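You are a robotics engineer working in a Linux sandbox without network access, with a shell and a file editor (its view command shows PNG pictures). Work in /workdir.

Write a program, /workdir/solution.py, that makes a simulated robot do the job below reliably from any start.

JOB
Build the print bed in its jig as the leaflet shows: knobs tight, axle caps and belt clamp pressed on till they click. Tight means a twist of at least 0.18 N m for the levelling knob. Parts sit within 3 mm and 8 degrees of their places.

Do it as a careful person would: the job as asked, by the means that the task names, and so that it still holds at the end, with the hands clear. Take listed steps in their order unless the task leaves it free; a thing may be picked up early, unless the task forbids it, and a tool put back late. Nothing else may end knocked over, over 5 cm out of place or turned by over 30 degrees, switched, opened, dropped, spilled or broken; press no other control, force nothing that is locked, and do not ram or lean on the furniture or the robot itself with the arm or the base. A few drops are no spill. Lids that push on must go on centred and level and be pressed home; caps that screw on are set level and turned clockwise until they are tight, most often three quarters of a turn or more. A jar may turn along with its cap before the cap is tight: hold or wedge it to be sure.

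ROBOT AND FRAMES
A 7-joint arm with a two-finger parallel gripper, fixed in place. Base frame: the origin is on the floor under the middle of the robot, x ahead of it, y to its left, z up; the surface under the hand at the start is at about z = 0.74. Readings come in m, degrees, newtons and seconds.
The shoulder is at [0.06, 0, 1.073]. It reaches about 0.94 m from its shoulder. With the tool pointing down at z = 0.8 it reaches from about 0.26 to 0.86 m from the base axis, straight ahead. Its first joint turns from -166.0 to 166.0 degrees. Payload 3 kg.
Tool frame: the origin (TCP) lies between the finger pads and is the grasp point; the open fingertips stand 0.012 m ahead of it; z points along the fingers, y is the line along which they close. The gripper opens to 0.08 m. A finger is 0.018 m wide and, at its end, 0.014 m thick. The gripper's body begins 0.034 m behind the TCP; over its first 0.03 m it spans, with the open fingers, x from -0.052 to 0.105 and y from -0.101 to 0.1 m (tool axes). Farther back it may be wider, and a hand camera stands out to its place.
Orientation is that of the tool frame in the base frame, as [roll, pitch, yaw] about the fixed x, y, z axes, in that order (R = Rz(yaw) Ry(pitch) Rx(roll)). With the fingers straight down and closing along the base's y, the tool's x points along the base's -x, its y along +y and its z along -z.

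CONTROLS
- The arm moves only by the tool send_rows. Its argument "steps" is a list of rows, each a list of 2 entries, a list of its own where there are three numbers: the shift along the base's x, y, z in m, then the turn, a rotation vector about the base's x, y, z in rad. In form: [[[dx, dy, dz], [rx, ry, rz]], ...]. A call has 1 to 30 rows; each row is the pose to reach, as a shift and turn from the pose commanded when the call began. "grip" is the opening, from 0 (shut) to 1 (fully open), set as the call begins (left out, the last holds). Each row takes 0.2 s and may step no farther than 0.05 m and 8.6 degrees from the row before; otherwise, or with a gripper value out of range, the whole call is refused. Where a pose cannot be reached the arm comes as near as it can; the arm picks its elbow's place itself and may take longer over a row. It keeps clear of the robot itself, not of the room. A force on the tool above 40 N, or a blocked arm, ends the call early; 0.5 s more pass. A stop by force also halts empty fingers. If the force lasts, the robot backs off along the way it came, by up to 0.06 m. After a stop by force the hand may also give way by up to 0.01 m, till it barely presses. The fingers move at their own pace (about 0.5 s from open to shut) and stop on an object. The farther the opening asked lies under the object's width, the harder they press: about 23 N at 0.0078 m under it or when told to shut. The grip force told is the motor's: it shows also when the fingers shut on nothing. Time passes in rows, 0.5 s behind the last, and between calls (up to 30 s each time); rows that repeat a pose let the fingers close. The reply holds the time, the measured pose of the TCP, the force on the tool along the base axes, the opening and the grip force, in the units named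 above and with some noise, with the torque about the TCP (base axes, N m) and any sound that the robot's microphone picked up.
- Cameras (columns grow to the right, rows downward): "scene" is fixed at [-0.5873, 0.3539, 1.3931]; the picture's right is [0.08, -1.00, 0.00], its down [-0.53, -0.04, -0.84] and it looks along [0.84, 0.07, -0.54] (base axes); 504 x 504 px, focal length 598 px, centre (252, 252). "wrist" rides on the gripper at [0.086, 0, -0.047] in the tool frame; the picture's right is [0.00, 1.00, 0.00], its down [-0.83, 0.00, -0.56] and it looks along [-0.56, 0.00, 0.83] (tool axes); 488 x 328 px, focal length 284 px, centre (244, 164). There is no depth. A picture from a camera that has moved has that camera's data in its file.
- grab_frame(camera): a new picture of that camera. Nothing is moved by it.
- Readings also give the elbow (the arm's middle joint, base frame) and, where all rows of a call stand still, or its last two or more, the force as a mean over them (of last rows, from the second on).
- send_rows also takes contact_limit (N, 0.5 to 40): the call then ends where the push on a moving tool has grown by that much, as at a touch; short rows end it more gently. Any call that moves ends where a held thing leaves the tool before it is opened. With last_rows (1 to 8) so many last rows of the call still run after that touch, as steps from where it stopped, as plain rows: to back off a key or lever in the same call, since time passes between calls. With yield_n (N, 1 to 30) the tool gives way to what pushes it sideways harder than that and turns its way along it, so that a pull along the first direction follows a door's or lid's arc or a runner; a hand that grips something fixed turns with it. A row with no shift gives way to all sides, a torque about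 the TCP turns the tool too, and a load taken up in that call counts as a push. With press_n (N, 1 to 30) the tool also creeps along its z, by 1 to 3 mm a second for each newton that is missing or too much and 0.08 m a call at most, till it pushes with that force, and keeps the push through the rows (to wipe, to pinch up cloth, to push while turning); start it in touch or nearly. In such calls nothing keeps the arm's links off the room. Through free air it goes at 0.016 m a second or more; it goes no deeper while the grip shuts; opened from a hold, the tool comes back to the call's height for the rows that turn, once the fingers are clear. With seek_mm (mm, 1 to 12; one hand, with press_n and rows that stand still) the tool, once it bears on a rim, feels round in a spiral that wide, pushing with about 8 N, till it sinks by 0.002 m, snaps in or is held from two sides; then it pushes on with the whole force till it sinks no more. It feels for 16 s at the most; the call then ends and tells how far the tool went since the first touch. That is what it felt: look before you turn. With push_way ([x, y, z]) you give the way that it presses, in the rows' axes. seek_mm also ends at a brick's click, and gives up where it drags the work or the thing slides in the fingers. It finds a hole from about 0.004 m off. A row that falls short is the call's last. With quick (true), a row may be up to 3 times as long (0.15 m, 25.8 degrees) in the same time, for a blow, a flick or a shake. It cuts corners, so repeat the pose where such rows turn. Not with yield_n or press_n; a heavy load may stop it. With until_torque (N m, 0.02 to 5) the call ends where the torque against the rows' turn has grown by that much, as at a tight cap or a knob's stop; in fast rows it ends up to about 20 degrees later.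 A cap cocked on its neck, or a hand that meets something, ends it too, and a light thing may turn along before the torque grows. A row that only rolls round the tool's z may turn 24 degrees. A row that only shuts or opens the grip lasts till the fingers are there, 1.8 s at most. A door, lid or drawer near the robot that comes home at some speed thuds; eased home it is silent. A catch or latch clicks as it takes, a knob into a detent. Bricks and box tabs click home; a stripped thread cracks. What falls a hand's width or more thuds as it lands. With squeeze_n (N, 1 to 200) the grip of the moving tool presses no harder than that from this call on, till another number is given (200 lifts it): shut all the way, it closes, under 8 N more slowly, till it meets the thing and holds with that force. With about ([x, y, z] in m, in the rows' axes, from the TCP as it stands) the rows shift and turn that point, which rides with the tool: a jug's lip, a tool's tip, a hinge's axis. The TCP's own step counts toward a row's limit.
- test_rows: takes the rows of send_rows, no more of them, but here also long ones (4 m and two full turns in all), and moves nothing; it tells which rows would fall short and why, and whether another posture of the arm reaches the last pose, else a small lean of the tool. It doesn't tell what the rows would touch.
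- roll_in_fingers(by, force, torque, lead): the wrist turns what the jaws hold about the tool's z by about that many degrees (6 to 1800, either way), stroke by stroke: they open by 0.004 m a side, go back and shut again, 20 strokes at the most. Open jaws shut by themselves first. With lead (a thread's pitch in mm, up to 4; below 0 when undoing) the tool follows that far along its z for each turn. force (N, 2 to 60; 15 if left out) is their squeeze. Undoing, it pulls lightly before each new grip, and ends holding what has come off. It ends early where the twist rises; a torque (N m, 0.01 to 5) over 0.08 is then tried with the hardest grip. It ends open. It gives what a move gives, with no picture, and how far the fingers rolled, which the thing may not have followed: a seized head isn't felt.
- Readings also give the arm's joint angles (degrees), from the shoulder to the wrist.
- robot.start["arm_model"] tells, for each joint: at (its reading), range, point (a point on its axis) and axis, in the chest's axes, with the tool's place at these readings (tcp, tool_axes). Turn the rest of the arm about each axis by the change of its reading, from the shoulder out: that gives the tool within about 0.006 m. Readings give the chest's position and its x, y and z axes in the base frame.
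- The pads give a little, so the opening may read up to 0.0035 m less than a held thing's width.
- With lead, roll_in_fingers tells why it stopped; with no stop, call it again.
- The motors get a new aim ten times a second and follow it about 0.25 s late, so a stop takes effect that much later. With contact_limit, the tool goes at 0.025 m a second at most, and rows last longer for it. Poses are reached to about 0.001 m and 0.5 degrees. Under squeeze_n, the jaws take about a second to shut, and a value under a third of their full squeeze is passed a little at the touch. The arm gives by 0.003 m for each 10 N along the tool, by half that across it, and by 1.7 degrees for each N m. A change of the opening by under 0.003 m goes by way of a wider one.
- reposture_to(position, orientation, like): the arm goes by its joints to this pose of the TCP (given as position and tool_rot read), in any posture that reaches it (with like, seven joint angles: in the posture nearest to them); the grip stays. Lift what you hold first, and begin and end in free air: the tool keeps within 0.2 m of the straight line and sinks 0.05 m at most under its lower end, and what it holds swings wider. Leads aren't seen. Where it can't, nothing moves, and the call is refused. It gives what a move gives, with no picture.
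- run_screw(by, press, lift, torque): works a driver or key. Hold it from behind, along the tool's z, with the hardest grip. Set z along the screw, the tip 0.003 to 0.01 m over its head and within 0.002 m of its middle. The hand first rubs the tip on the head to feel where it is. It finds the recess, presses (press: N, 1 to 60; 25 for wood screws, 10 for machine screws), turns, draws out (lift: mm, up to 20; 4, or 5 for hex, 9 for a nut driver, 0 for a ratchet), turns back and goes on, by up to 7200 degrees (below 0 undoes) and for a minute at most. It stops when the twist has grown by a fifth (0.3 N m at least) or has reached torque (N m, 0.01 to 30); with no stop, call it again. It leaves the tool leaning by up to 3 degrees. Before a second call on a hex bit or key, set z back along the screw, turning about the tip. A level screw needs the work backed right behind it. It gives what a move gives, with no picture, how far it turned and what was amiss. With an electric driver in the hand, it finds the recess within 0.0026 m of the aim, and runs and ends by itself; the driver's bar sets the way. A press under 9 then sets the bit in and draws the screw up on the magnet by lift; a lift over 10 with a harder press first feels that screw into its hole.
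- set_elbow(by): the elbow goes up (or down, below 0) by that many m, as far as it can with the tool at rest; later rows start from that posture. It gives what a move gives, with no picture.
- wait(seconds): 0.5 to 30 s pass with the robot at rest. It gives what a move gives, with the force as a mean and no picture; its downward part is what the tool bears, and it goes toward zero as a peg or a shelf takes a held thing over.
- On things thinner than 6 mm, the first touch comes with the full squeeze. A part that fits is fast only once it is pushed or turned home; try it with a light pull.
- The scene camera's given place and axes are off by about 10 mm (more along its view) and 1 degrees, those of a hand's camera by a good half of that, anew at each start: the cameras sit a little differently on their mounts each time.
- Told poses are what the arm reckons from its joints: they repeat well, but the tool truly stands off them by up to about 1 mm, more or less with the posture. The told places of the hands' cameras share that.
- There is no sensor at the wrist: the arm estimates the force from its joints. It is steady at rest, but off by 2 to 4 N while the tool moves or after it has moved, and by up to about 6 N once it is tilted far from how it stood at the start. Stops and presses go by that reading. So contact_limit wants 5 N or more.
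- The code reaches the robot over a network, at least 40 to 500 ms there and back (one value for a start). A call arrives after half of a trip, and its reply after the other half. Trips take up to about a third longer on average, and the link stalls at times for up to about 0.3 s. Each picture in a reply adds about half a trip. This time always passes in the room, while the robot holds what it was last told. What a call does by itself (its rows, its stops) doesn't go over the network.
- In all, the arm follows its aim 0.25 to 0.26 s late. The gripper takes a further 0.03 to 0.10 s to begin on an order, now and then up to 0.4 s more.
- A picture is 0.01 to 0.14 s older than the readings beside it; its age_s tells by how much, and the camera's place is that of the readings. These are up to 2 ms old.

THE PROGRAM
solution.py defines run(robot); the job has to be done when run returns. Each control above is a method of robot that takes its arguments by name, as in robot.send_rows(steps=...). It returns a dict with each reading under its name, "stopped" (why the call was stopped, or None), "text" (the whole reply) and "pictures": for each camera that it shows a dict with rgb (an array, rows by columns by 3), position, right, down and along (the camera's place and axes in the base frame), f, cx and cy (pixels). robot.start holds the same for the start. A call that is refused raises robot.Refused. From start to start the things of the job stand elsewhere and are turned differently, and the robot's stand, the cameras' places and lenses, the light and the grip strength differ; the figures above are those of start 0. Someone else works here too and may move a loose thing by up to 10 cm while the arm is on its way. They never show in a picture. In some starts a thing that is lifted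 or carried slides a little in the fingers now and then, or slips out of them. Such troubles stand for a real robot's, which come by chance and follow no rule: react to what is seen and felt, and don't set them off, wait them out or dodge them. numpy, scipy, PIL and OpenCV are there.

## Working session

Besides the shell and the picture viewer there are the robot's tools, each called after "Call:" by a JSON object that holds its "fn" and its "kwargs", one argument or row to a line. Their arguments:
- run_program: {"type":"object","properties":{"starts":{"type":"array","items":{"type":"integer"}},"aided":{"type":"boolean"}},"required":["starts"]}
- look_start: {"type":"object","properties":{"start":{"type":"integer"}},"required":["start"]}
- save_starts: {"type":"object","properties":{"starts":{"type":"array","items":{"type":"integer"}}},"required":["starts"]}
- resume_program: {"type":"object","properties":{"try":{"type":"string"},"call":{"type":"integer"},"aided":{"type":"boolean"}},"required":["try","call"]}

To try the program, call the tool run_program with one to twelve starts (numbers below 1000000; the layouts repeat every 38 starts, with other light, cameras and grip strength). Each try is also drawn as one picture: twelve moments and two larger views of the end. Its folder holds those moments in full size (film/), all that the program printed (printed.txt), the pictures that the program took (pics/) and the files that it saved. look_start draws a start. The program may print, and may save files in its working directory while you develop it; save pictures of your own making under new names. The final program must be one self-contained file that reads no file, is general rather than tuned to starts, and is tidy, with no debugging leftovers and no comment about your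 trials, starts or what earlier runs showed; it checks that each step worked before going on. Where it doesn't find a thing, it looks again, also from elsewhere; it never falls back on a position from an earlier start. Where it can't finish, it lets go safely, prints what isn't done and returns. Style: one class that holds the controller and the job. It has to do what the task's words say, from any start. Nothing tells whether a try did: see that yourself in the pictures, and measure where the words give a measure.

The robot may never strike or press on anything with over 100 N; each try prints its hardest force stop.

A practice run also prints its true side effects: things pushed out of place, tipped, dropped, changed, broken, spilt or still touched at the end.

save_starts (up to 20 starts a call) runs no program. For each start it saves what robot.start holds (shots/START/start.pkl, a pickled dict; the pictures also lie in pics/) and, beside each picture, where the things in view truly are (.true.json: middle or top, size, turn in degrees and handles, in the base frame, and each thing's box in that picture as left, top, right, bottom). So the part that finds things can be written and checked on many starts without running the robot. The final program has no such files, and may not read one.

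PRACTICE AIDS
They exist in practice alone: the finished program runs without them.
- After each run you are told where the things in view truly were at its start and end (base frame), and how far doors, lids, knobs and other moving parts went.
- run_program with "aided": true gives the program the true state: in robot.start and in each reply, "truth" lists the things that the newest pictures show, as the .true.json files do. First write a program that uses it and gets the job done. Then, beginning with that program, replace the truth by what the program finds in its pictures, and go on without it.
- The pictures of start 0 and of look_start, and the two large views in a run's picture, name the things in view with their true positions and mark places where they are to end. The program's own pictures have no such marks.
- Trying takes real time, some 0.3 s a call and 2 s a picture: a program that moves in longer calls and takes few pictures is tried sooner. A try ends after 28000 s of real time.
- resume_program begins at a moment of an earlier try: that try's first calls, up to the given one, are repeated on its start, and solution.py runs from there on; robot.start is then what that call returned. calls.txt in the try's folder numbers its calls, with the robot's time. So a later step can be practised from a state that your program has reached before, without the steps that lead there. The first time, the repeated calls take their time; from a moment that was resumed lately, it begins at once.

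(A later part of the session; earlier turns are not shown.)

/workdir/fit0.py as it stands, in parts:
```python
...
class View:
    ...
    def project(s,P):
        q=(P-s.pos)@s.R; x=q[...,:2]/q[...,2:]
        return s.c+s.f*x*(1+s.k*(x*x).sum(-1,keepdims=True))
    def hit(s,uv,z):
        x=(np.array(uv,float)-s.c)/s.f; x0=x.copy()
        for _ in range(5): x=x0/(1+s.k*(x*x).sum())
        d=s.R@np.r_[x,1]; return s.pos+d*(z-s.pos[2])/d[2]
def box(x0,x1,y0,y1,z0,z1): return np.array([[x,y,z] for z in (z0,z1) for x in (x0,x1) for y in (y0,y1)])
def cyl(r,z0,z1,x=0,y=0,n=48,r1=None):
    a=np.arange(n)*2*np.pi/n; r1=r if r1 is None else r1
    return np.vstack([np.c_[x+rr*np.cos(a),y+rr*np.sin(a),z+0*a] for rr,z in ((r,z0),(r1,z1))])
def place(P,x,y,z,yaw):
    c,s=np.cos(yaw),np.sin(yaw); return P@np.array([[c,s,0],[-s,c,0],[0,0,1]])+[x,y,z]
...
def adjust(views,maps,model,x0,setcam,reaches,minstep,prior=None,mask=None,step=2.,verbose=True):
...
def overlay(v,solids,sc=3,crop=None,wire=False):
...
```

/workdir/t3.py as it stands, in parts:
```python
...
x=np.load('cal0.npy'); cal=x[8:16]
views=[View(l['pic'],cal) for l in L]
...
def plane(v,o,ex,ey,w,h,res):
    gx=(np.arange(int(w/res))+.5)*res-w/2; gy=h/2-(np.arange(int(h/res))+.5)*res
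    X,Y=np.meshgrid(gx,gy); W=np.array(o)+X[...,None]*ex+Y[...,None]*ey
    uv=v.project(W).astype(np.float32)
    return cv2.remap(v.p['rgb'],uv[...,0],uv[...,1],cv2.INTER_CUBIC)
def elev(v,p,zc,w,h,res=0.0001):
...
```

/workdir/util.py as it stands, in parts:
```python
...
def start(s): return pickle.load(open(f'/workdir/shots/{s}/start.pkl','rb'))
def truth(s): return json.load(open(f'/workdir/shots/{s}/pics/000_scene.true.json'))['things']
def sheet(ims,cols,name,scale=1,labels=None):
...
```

View /workdir/v/a.png

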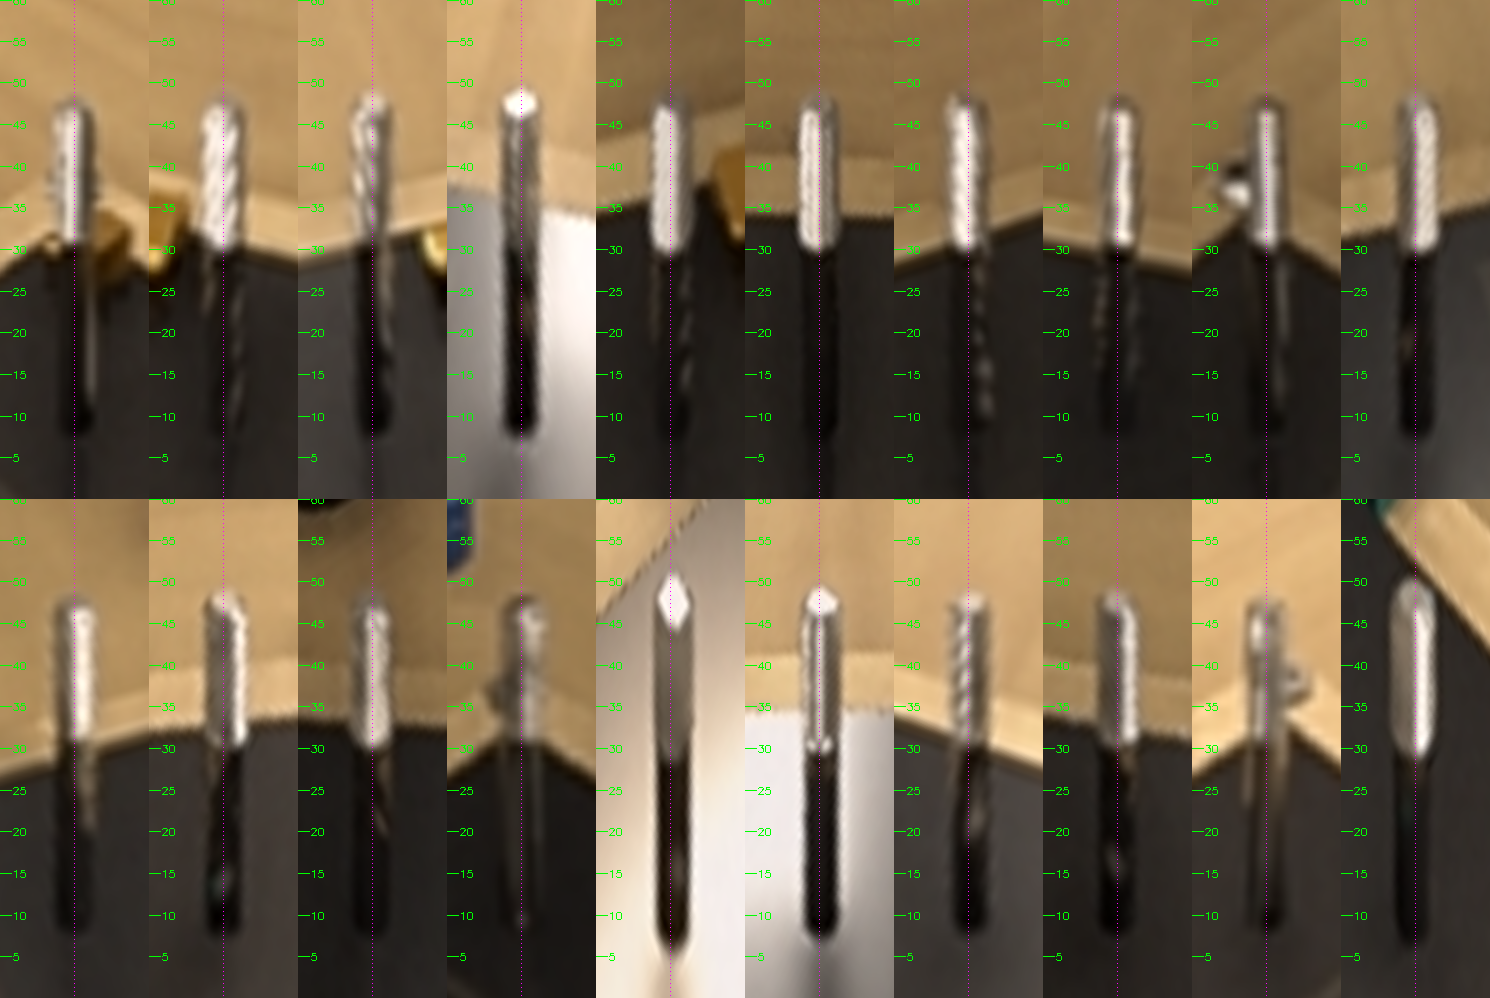

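```bash
cd /workdir; cat > t4.py <<'EOF'
from t3 import *
def like(v,col):
    wood=np.median(v.img.reshape(-1,3),0); wood/=np.linalg.norm(wood); c=np.array(col,float); w=c-wood*(c@wood); w/=np.linalg.norm(w)
    return (v.img@w).astype(np.float32)
nocam=lambda v,i,x:None
# carriage
def car(x):
    a,b,w,r,h,t=x[3:9]
    B=[box(-a,a,-b,b,0,t)]
    for k in range(4):
        B.append(place(box(0,h*2**.5,-w,w,0,t),0,0,0,np.pi/4+k*np.pi/2))
    B+=[cyl(r,0,t,sx*h,sy*h) for sx in(-1,1) for sy in (-1,1)]
    return [place(S,x[0],x[1],.74,x[2]) for S in B]
V=views[13:20]
xc,_=adjust(V,[like(v,(1,1,1)) for v in V],car,[.174,.558,np.radians(-149),.048,.04,.009,.01,.07,.004],nocam,[8,5,3,2],1.5)
print('car',xc*1000,np.degrees(xc[2]))
ims=[]
c,s=np.cos(xc[2]),np.sin(xc[2]); ex=np.array([c,s,0]);ey=np.array([-s,c,0])
def grid(im,res):
    H,W=im.shape[:2]
    for g in np.arange(-.1,.1,.005):
        u=int(round(W/2+g/res)); r=int(round(H/2-g/res))
        if 0<=u<W: im[::6,u]=(0,255,0); cv2.putText(im,str(round(g*1000)),(u-8,H-3),0,.3,(0,255,255),1)
        if 0<=r<H: im[r,::6]=(0,255,0); cv2.putText(im,str(round(g*1000)),(0,r+3),0,.3,(0,255,255),1)
    return im
ims.append(grid(plane(views[17],[xc[0],xc[1],.744],ex,ey,.1,.1,.00016),.00016))
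ims.append(grid(plane(views[15],[xc[0],xc[1],.754],ex,ey,.06,.06,.0001),.0001))
ims.append(grid(plane(views[13],[xc[0],xc[1],.754],ex,ey,.06,.06,.0001),.0001))
sheet(ims,3,'a')
ims=[]
for sx,sy in((-1,1),(1,1),(1,-1),(-1,-1)):
    p=place(np.array([sx*.036,sy*.024,0]),xc[0],xc[1],.74,xc[2])
    for i in (13,14,15): ims.append(elev(views[i],p,.758,.018,.04,.00012))
sheet(ims,12,'b')
# guide
def guide(x):
    w,y0,y1,t,y2,h,wi=x[3:10]
    B=[box(-w,w,y0,y1,0,t),box(-w,-wi,y2,y1,0,h),box(wi,w,y2,y1,0,h)]
    return [place(S,x[0],x[1],.74,x[2]) for S in B]
V=views[20:25]
xg,_=adjust(V,[like(v,(50,120,55)) for v in V],guide,[.008,.651,np.radians(-173),.011,-.0215,.0215,.004,0.002,.016,.007],nocam,[8,5,3,2],2,lambda x:[(x[4]+x[5])*1e4])
print('guide',xg*1000,np.degrees(xg[2]))
c,s=np.cos(xg[2]),np.sin(xg[2]); ex=np.array([c,s,0]);ey=np.array([-s,c,0])
ims=[grid(plane(views[i],[xg[0],xg[1],z],ex,ey,.05,.05,.0001),.0001) for i,z in((21,.744),(24,.744),(21,.756))]
def clamp(x):
    w,l,z0,z1=x[3:7]
    return [place(S,x[0],x[1],.74,x[2]) for S in [box(-w,w,-l,l,z0,z1)]]
V=views[31:36]
p=V[0].hit((236,156),.758)
xk,_=adjust(V,[like(v,(90,40,110)) for v in V],clamp,[p[0],p[1],0,.01,.019,.008,.02],nocam,[15,10,5,3,2],2)
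print('clamp',xk*1000,np.degrees(xk[2]))
c,s=np.cos(xk[2]),np.sin(xk[2]); ex=np.array([c,s,0]);ey=np.array([-s,c,0])
ims+=[cv2.convertScaleAbs(overlay(views[i],clamp(xk),4,([xk[0],xk[1],.755],62)),alpha=1.8) for i in (31,32,35)]
sheet(ims,3,'c')
EOF
python3 t4.py
```

```text
n 3539 mad 0.229 rms 0.48
car [  173.199   557.937 -2606.185    47.397    39.517     8.71      9.689    69.841     3.863] -149.32342412689113
n 873 mad 0.387 rms 0.578
guide [    7.155   651.263 -3009.065    10.531   -20.941    20.941     4.615     2.584    16.074     6.14 ] -172.40673165618318
n 700 mad 0.325 rms 0.515
clamp [667.655 283.319  50.212   8.858  17.758   9.332  20.943] 2.8769153427276595
```

View /workdir/v/a.png

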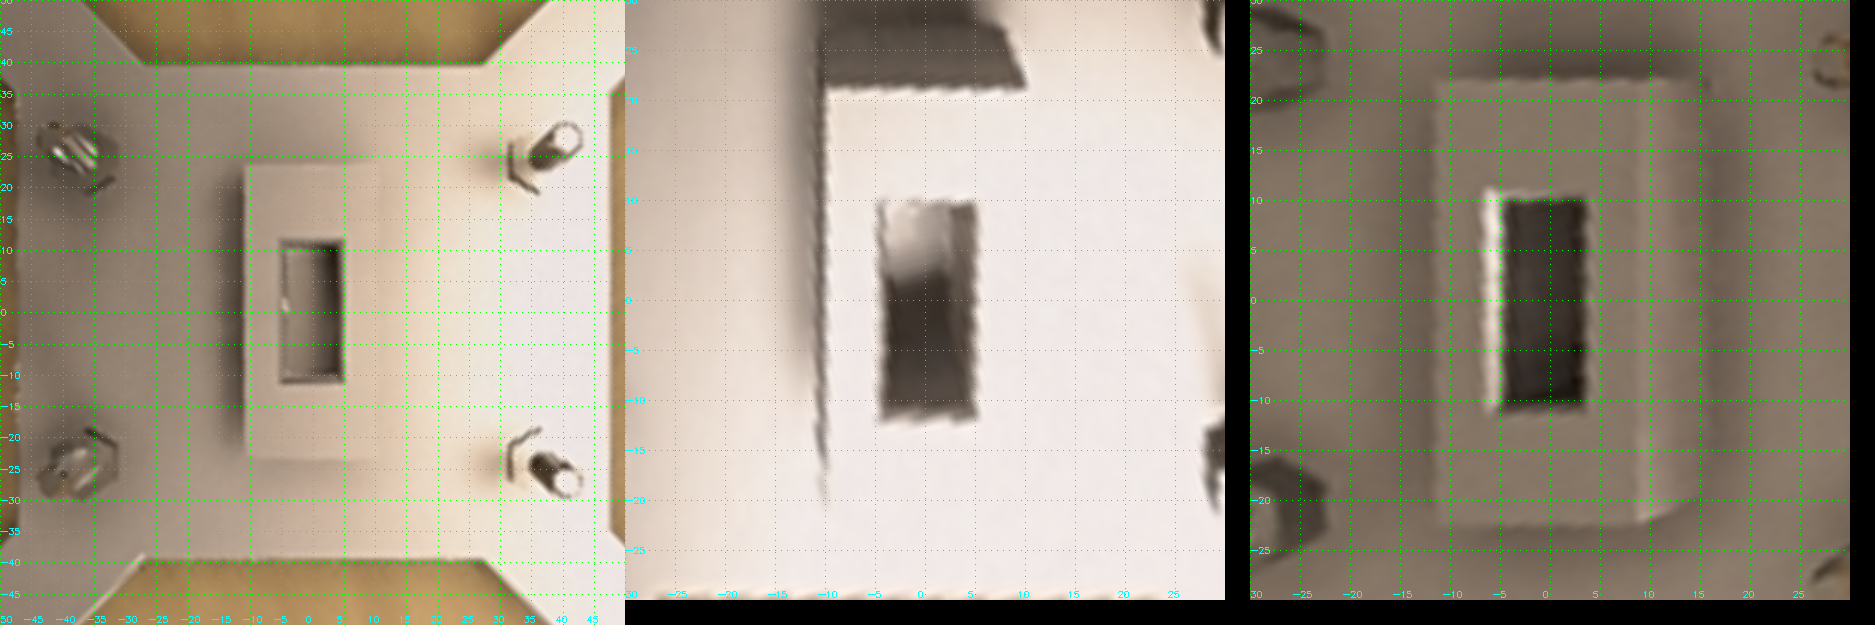

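View /workdir/v/b.png

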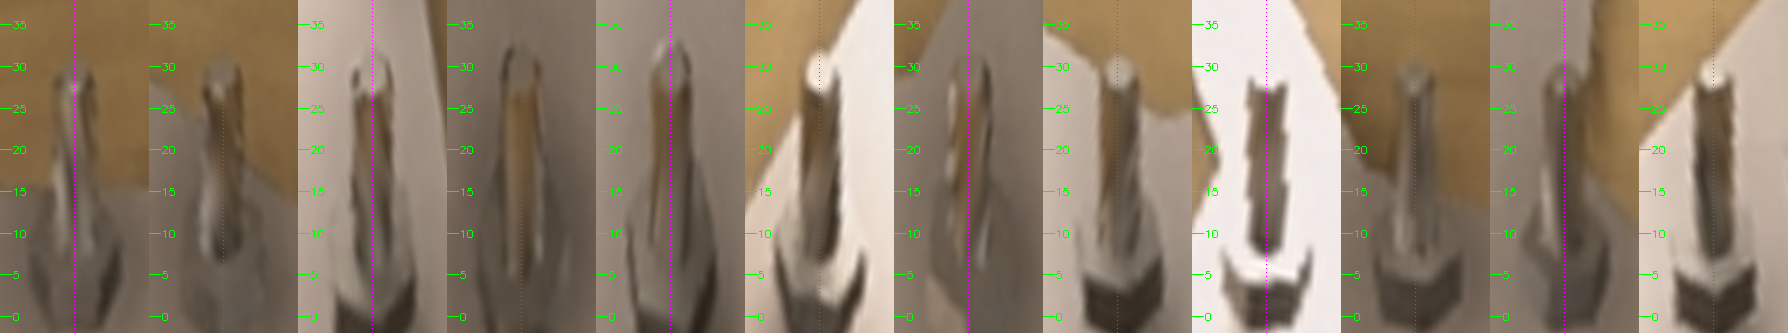

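View /workdir/v/c.png

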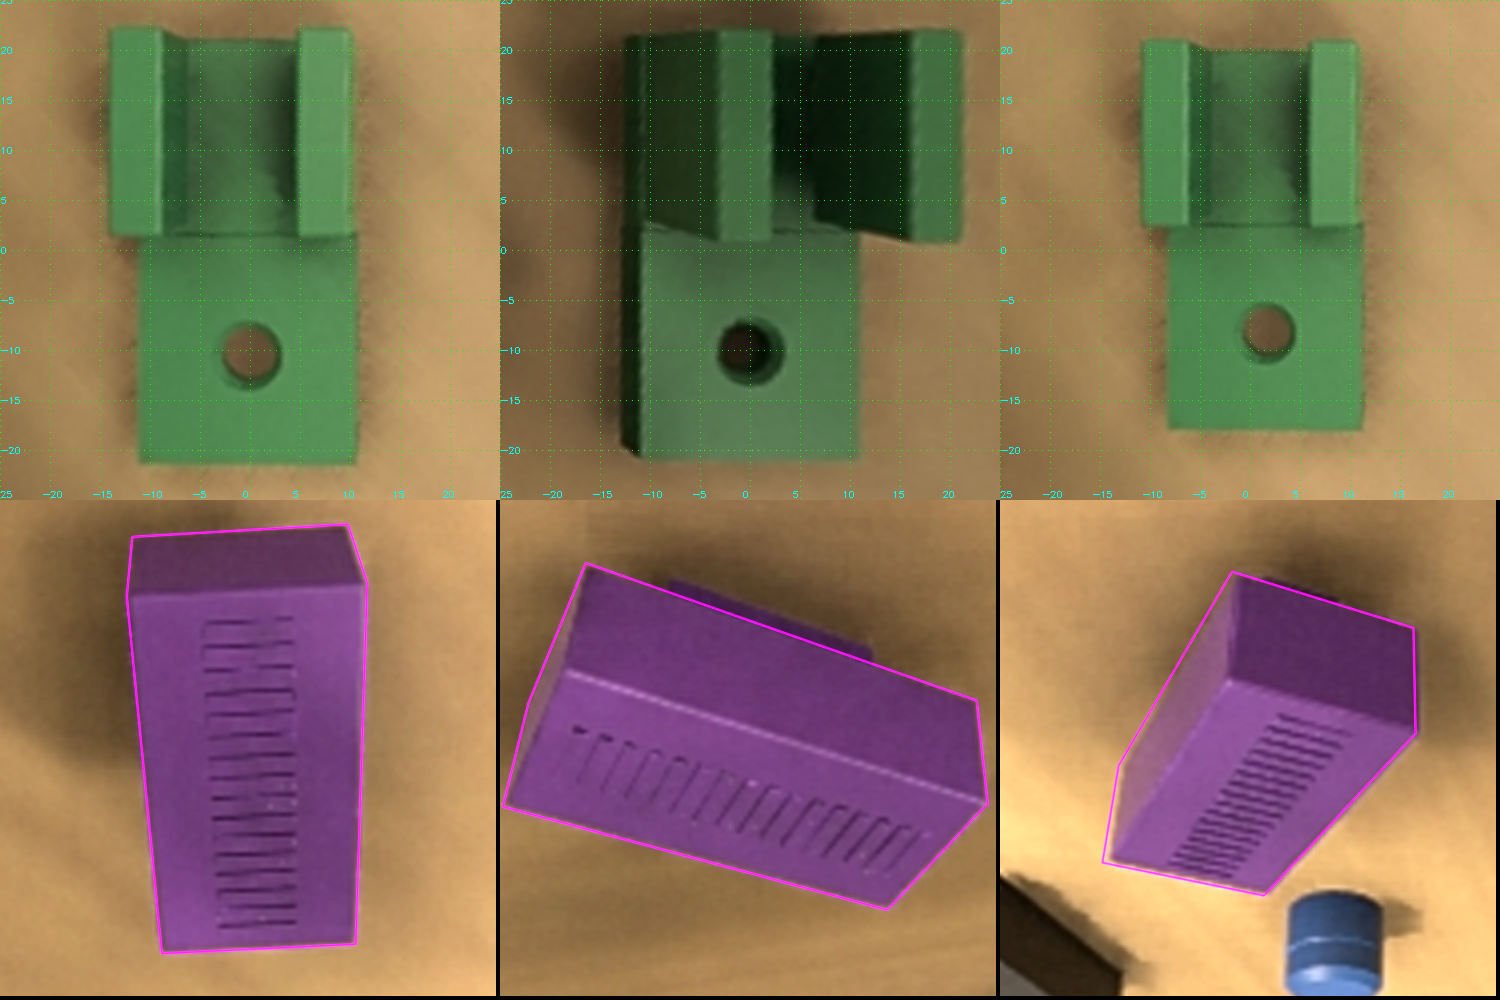

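```bash
cd /workdir; cat > t5.py <<'EOF'
from fit0 import *
np.set_printoptions(suppress=True,precision=3,linewidth=200)
def topview(v,img,x0,y0,nx,ny,res,z):
    X,Y=np.meshgrid(x0+np.arange(nx)*res,y0+np.arange(ny)*res)
    W=np.stack([X,Y,X*0+z],-1); uv=v.project(W).astype(np.float32); uv[((W-v.pos)@v.R[:,2])<.02]=-99
    return cv2.remap(img,uv[...,0],uv[...,1],cv2.INTER_LINEAR)
def findjig(v):
    r,g,b=v.img.transpose(2,0,1)+3
    teal=((g>1.3*r)&(b>1.15*r)&(g>.95*b)&(g>35)).astype(np.float32)
    res=.004; T=topview(v,teal,-.9,-.9,450,450,res,.753)
    T=cv2.GaussianBlur(T,(0,0),1); best=(-1,)
    for yaw in np.radians(np.arange(0,90,3)):
        g=np.arange(-35,36)*res; X,Y=np.meshgrid(g,g); a=abs(X*np.cos(yaw)+Y*np.sin(yaw)); b=abs(-X*np.sin(yaw)+Y*np.cos(yaw))
        hi,lo=np.maximum(a,b),np.minimum(a,b); K=((abs(hi-.101)<.007)&(lo<.04)).astype(np.float32); K/=K.sum()
        N=((hi<.08)|((hi<.12)&(lo>.055))).astype(np.float32); K-=2*N/N.sum()
        S=cv2.filter2D(T,-1,K); _,m,_,loc=cv2.minMaxLoc(S)
        if m>best[0]: best=(m,-.9+loc[0]*res,-.9+loc[1]*res,yaw)
    return best
if __name__=='__main__':
  ims=[]
  for s in range(38):
    v=View(start(s)['pictures']['scene']); m,x,y,yaw=findjig(v)
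    az=np.arctan2(y,x-.06); h=yaw+np.round((az-yaw)/(np.pi/2))*np.pi/2
    P=place(np.array([t['centre'] for t in truth(s)])-[x,y,0],0,0,0,-(h-np.pi/2))
    print(s,round(m,2),round(x,3),round(y,3),'r',np.hypot(x-.06,y).round(2),'az',np.degrees(az).round(),'head',np.degrees(h).round(),'parts',P.min(0)[:2],P.max(0)[:2])
    g=np.arange(-.7,.7,.004);X,Y=np.meshgrid(g,np.arange(.45,-.35,-.004)); W=place(np.stack([X,Y,0*X],-1),x,y,.745,h-np.pi/2); uv=v.project(W).astype(np.float32)
    ims.append(cv2.remap(v.p['rgb'],uv[...,0],uv[...,1],cv2.INTER_LINEAR))
  sheet(ims,5,'a',1,range(38))
EOF
python3 t5.py
```

```text
0 0.81 0.36 0.42 r 0.52 az 54.0 head 48.0 parts [-0.416 -0.231] [0.389 0.197]
1 0.72 0.62 0.204 r 0.6 az 20.0 head -3.0 parts [-0.388 -0.188] [0.376 0.175]
2 0.72 0.612 0.136 r 0.57 az 14.0 head 0.0 parts [-0.509 -0.199] [0.481 0.171]
3 0.8 0.432 0.388 r 0.54 az 46.0 head 42.0 parts [-0.529 -0.194] [0.439 0.198]
4 0.69 0.356 0.42 r 0.51 az 55.0 head 45.0 parts [-0.412 -0.223] [0.473 0.15 ]
5 0.58 0.548 0.132 r 0.51 az 15.0 head 0.0 parts [-0.373 -0.203] [0.454 0.166]
6 0.42 0.376 0.512 r 0.6 az 58.0 head 42.0 parts [-0.422 -0.196] [0.43  0.166]
7 0.74 0.536 0.156 r 0.5 az 18.0 head 0.0 parts [-0.344 -0.204] [0.509 0.166]
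8 0.88 0.556 0.016 r 0.5 az 2.0 head 0.0 parts [-0.5   -0.205] [0.34  0.178]
9 0.78 0.432 0.536 r 0.65 az 55.0 head 45.0 parts [-0.361 -0.212] [0.365 0.105]
10 0.7 0.536 0.156 r 0.5 az 18.0 head -3.0 parts [-0.378 -0.199] [0.402 0.189]
11 0.79 0.396 0.416 r 0.53 az 51.0 head 45.0 parts [-0.437 -0.186] [0.362 0.27 ]
12 0.76 0.424 0.352 r 0.51 az 44.0 head 42.0 parts [-0.49  -0.239] [0.508 0.272]
13 0.82 0.644 0.108 r 0.59 az 10.0 head 0.0 parts [-0.417 -0.196] [0.394 0.257]
14 0.77 0.404 0.424 r 0.55 az 51.0 head 45.0 parts [-0.356 -0.19 ] [0.341 0.168]
15 0.82 0.604 0.112 r 0.56 az 12.0 head 0.0 parts [-0.472 -0.209] [0.465 0.212]
16 0.58 0.364 0.532 r 0.61 az 60.0 head 45.0 parts [-0.225 -0.198] [0.505 0.15 ]
17 0.81 0.436 0.412 r 0.56 az 48.0 head 45.0 parts [-0.409 -0.223] [0.477 0.185]
18 0.64 0.332 0.54 r 0.6 az 63.0 head 48.0 parts [-0.278 -0.181] [0.471 0.178]
19 0.79 0.352 0.556 r 0.63 az 62.0 head 48.0 parts [-0.43  -0.204] [0.479 0.143]
20 0.74 0.3 0.448 r 0.51 az 62.0 head 48.0 parts [-0.44  -0.189] [0.428 0.177]
21 0.72 0.28 0.472 r 0.52 az 65.0 head 42.0 parts [-0.415 -0.219] [0.483 0.198]
22 0.75 0.436 0.404 r 0.55 az 47.0 head 48.0 parts [-0.359 -0.161] [0.422 0.162]
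23 0.81 0.464 -0.324 r 0.52 az -39.0 head -45.0 parts [-0.436 -0.213] [0.392 0.233]
24 0.71 0.364 0.42 r 0.52 az 54.0 head 45.0 parts [-0.319 -0.223] [0.377 0.158]
25 0.77 0.364 0.416 r 0.52 az 54.0 head 42.0 parts [-0.447 -0.217] [0.374 0.168]
26 0.77 0.496 0.508 r 0.67 az 49.0 head 45.0 parts [-0.54  -0.206] [0.433 0.147]
27 0.65 0.54 0.036 r 0.48 az 4.0 head 3.0 parts [-0.481 -0.193] [0.511 0.129]
28 0.75 0.548 0.084 r 0.5 az 10.0 head 0.0 parts [-0.485 -0.203] [0.349 0.158]
29 0.72 0.488 0.1 r 0.44 az 13.0 head -3.0 parts [-0.393 -0.207] [0.487 0.227]
30 0.72 0.624 0.112 r 0.58 az 11.0 head 3.0 parts [-0.467 -0.181] [0.37 0.26]
31 0.79 0.392 0.56 r 0.65 az 59.0 head 45.0 parts [-0.409 -0.203] [0.395 0.133]
32 0.83 0.4 0.408 r 0.53 az 50.0 head 45.0 parts [-0.417 -0.229] [0.415 0.243]
33 0.85 0.528 0.068 r 0.47 az 8.0 head 0.0 parts [-0.448 -0.167] [0.344 0.183]
34 0.75 0.484 0.484 r 0.64 az 49.0 head 45.0 parts [-0.38 -0.19] [0.484 0.187]
35 0.77 0.568 0.016 r 0.51 az 2.0 head 0.0 parts [-0.518 -0.23 ] [0.402 0.203]
36 0.72 0.572 0.132 r 0.53 az 14.0 head 0.0 parts [-0.367 -0.241] [0.493 0.119]
37 0.4 0.356 0.416 r 0.51 az 55.0 head 42.0 parts [-0.456 -0.168] [0.421 0.226]
```

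View /workdir/v/a.png

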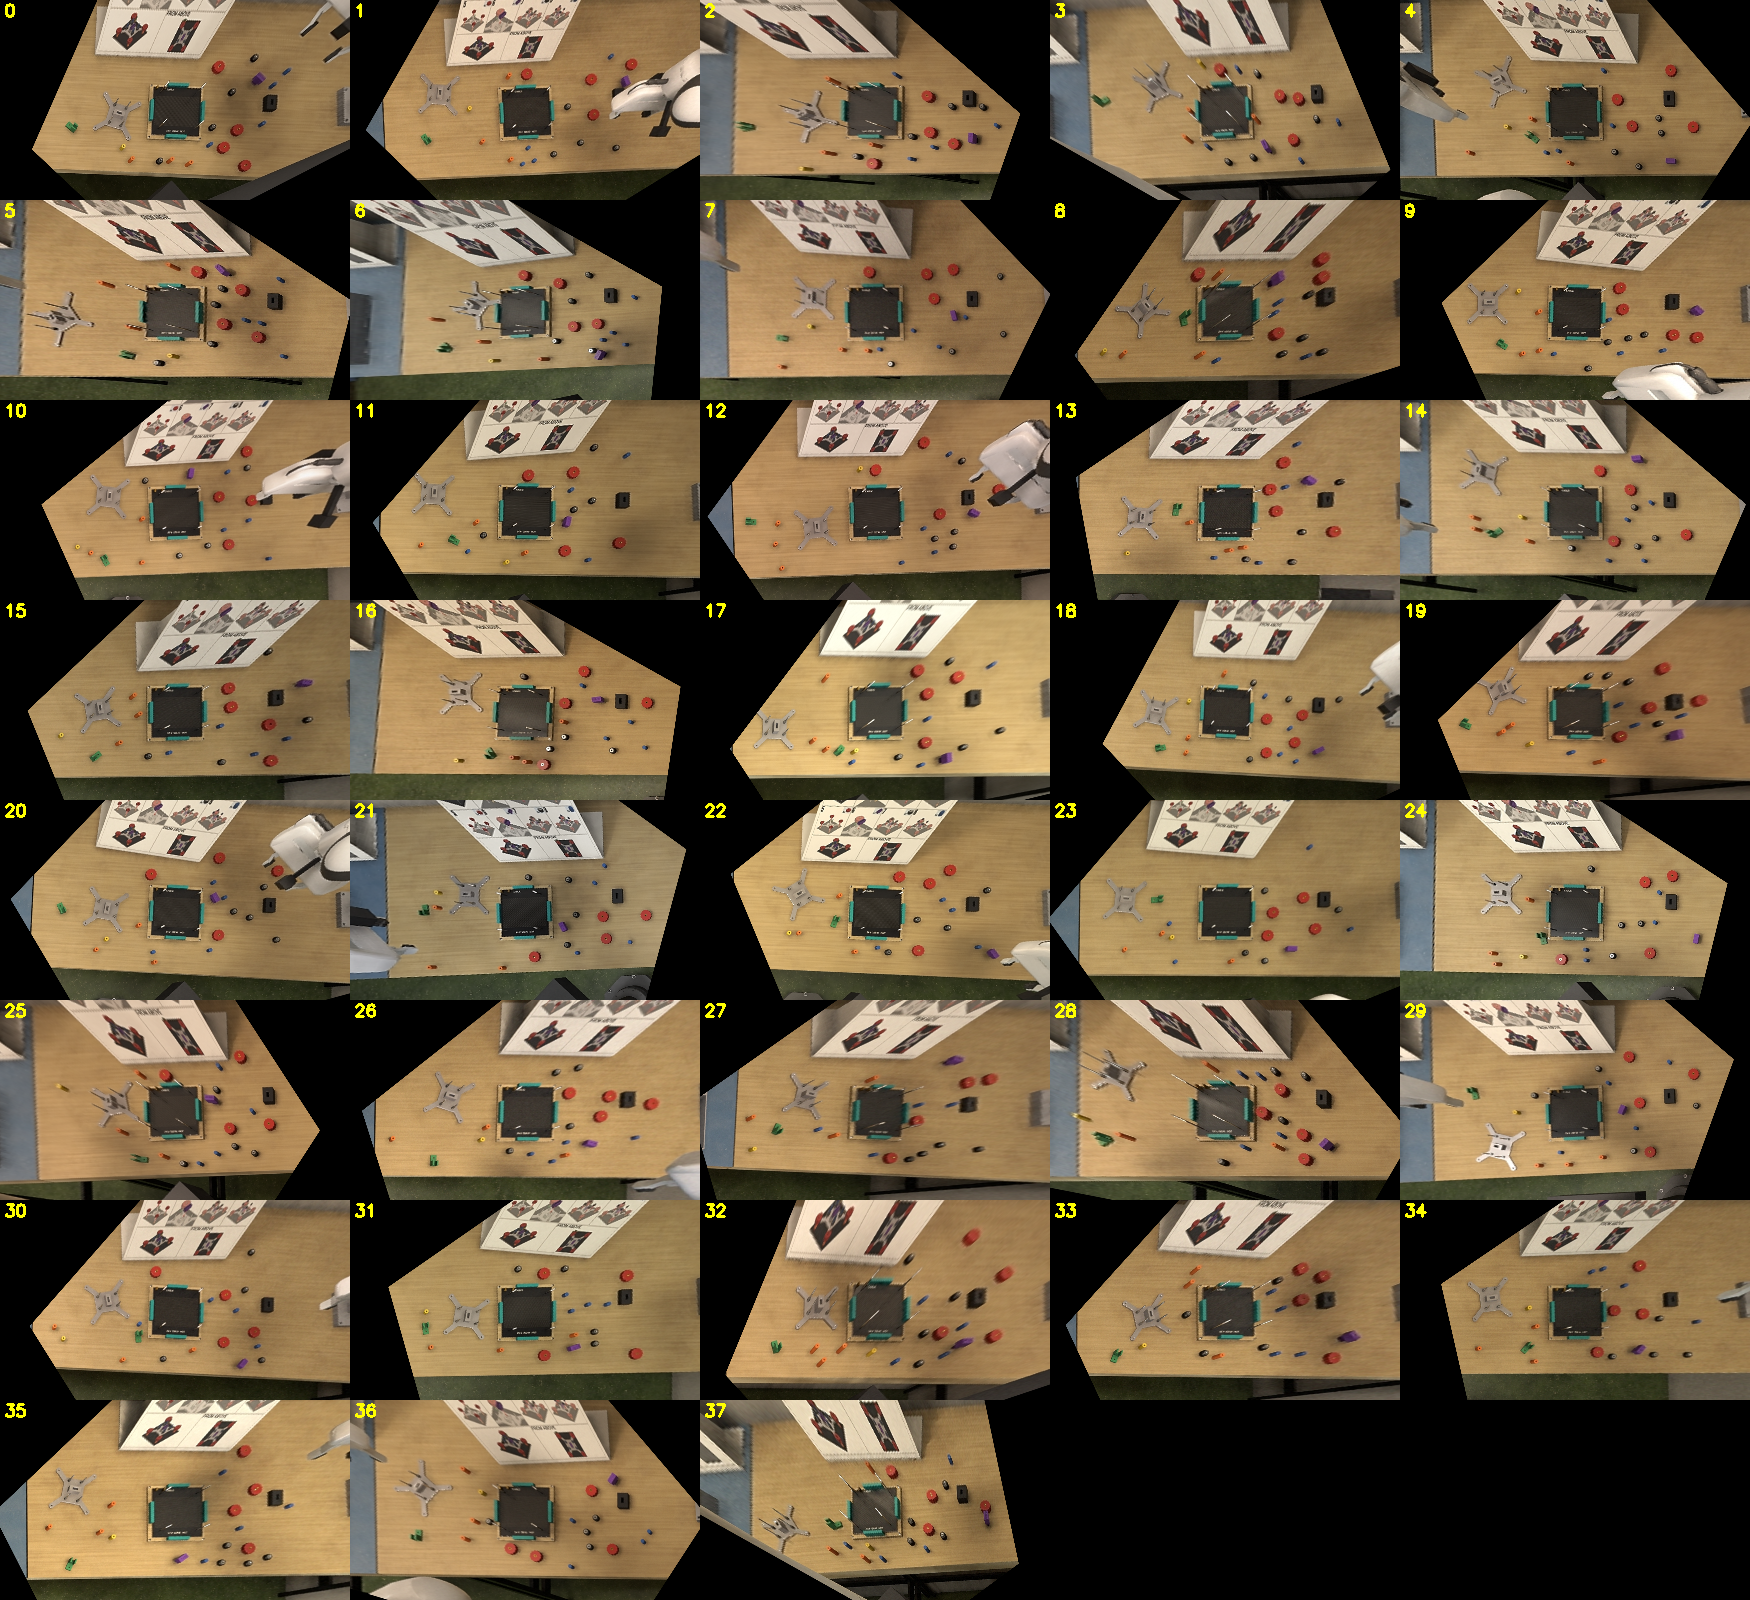

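```bash
cd /workdir; cat > solution.py <<'EOF'
import sys; sys.path.insert(0,'/workdir')
import numpy as np, pickle, time
from scipy.spatial.transform import Rotation as Rot
from t5 import findjig, View, place
CAM=np.array([0.086,0,-0.047])
def down(yaw,pitch=0):
    return Rot.from_euler('z',yaw)*Rot.from_euler('y',pitch)*Rot.from_euler('xyz',[180,0,180],degrees=True)
D=np.radians
class A:
    def __init__(s,r): s.r=r; s.s=r.start; s.cp,s.cR=s.pose(); s.log=[]
    def pose(s): return np.array(s.s['position']),Rot.from_euler('xyz',s.s['tool_rot'],degrees=True)
    def rep(s,tag=''):
        p,R=s.pose(); e=p-s.cp; w=np.degrees((R*s.cR.inv()).as_rotvec())
        print(tag,np.round(s.cp,4),'err',np.round(e*1000,1),np.round(w,2),s.s['stopped'],s.s['ft_force'],s.s['joint angles'],s.s['time_s'])
        if np.linalg.norm(e)>.0015 or np.linalg.norm(w)>.8: s.cp,s.cR=p,R
    def go(s,p,R,hold=0,**k):
        for _ in range(5):
            p0,R0=s.cp,s.cR; d=np.array(p)-p0; w=(R*R0.inv()).as_rotvec()
            n=max(1,int(np.ceil(max(np.linalg.norm(d)/0.04,np.linalg.norm(w)/0.14))))
            m=min(n,26)
            rows=[[(d*i/n).tolist(),(w*i/n).tolist()] for i in range(1,m+1)]
            rows+=[rows[-1]]*hold
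            s.s=s.r.send_rows(steps=rows,**k)
            s.cp=p0+d*m/n; s.cR=Rot.from_rotvec(w*m/n)*R0
            if n==m: break
        s.rep()
    def look(s,target,dist,yaw,pitch,tag=''):
        R=down(yaw,pitch)
        al=R.apply([-0.56,0,0.83]); c=np.array(target)-al*dist
        s.go(c-R.apply(CAM),R,hold=2)
        if abs(s.s['joint angles'][2])>12:
            s.s=s.r.set_elbow(by=.15); s.rep('elbow')
        r=s.r.grab_frame(camera='wrist')
        s.log.append(dict(tag=tag,pic=r['pictures']['wrist'],pos=s.s['position'],rot=s.s['tool_rot'],q=s.s['joint angles'],truth=r.get('truth')))
        return r
def run(robot):
    t0=time.time()
    a=A(robot)
    m,x,y,yaw=findjig(View(robot.start['pictures']['scene']))
    az=np.arctan2(y,x-.06); h=yaw+np.round((az-yaw)/(np.pi/2))*np.pi/2
    B=np.array([x,y,.75])
    for dy,pitch,d in [(0,20,.33),(-85,10,.26),(0,0,.25),(85,10,.26),(0,28,.24)]:
        a.look(B,d,h+D(dy),D(pitch),'bed')
    a.look(place(np.array([0,.2,0]),x,y,.74,h-np.pi/2),.48,h,0,'leaf')
    for px,py in [(-.4,.1),(-.36,-.1),(0,-.12),(.34,-.1),(.36,.14)]:
        t=place(np.array([px,py,0]),x,y,.74,h-np.pi/2); r=np.hypot(t[0]-.06,t[1])
        a.look(t,.36,np.arctan2(t[1],t[0]-.06),D(np.clip((.72-r)*80,0,25)),'survey')
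    pickle.dump(dict(log=a.log,jig=(x,y,h),scene=robot.start['pictures']['scene'],truth=robot.start.get('truth')),open('log.pkl','wb'))
    print('real',time.time()-t0)
EOF
```

```text
(no output)
```

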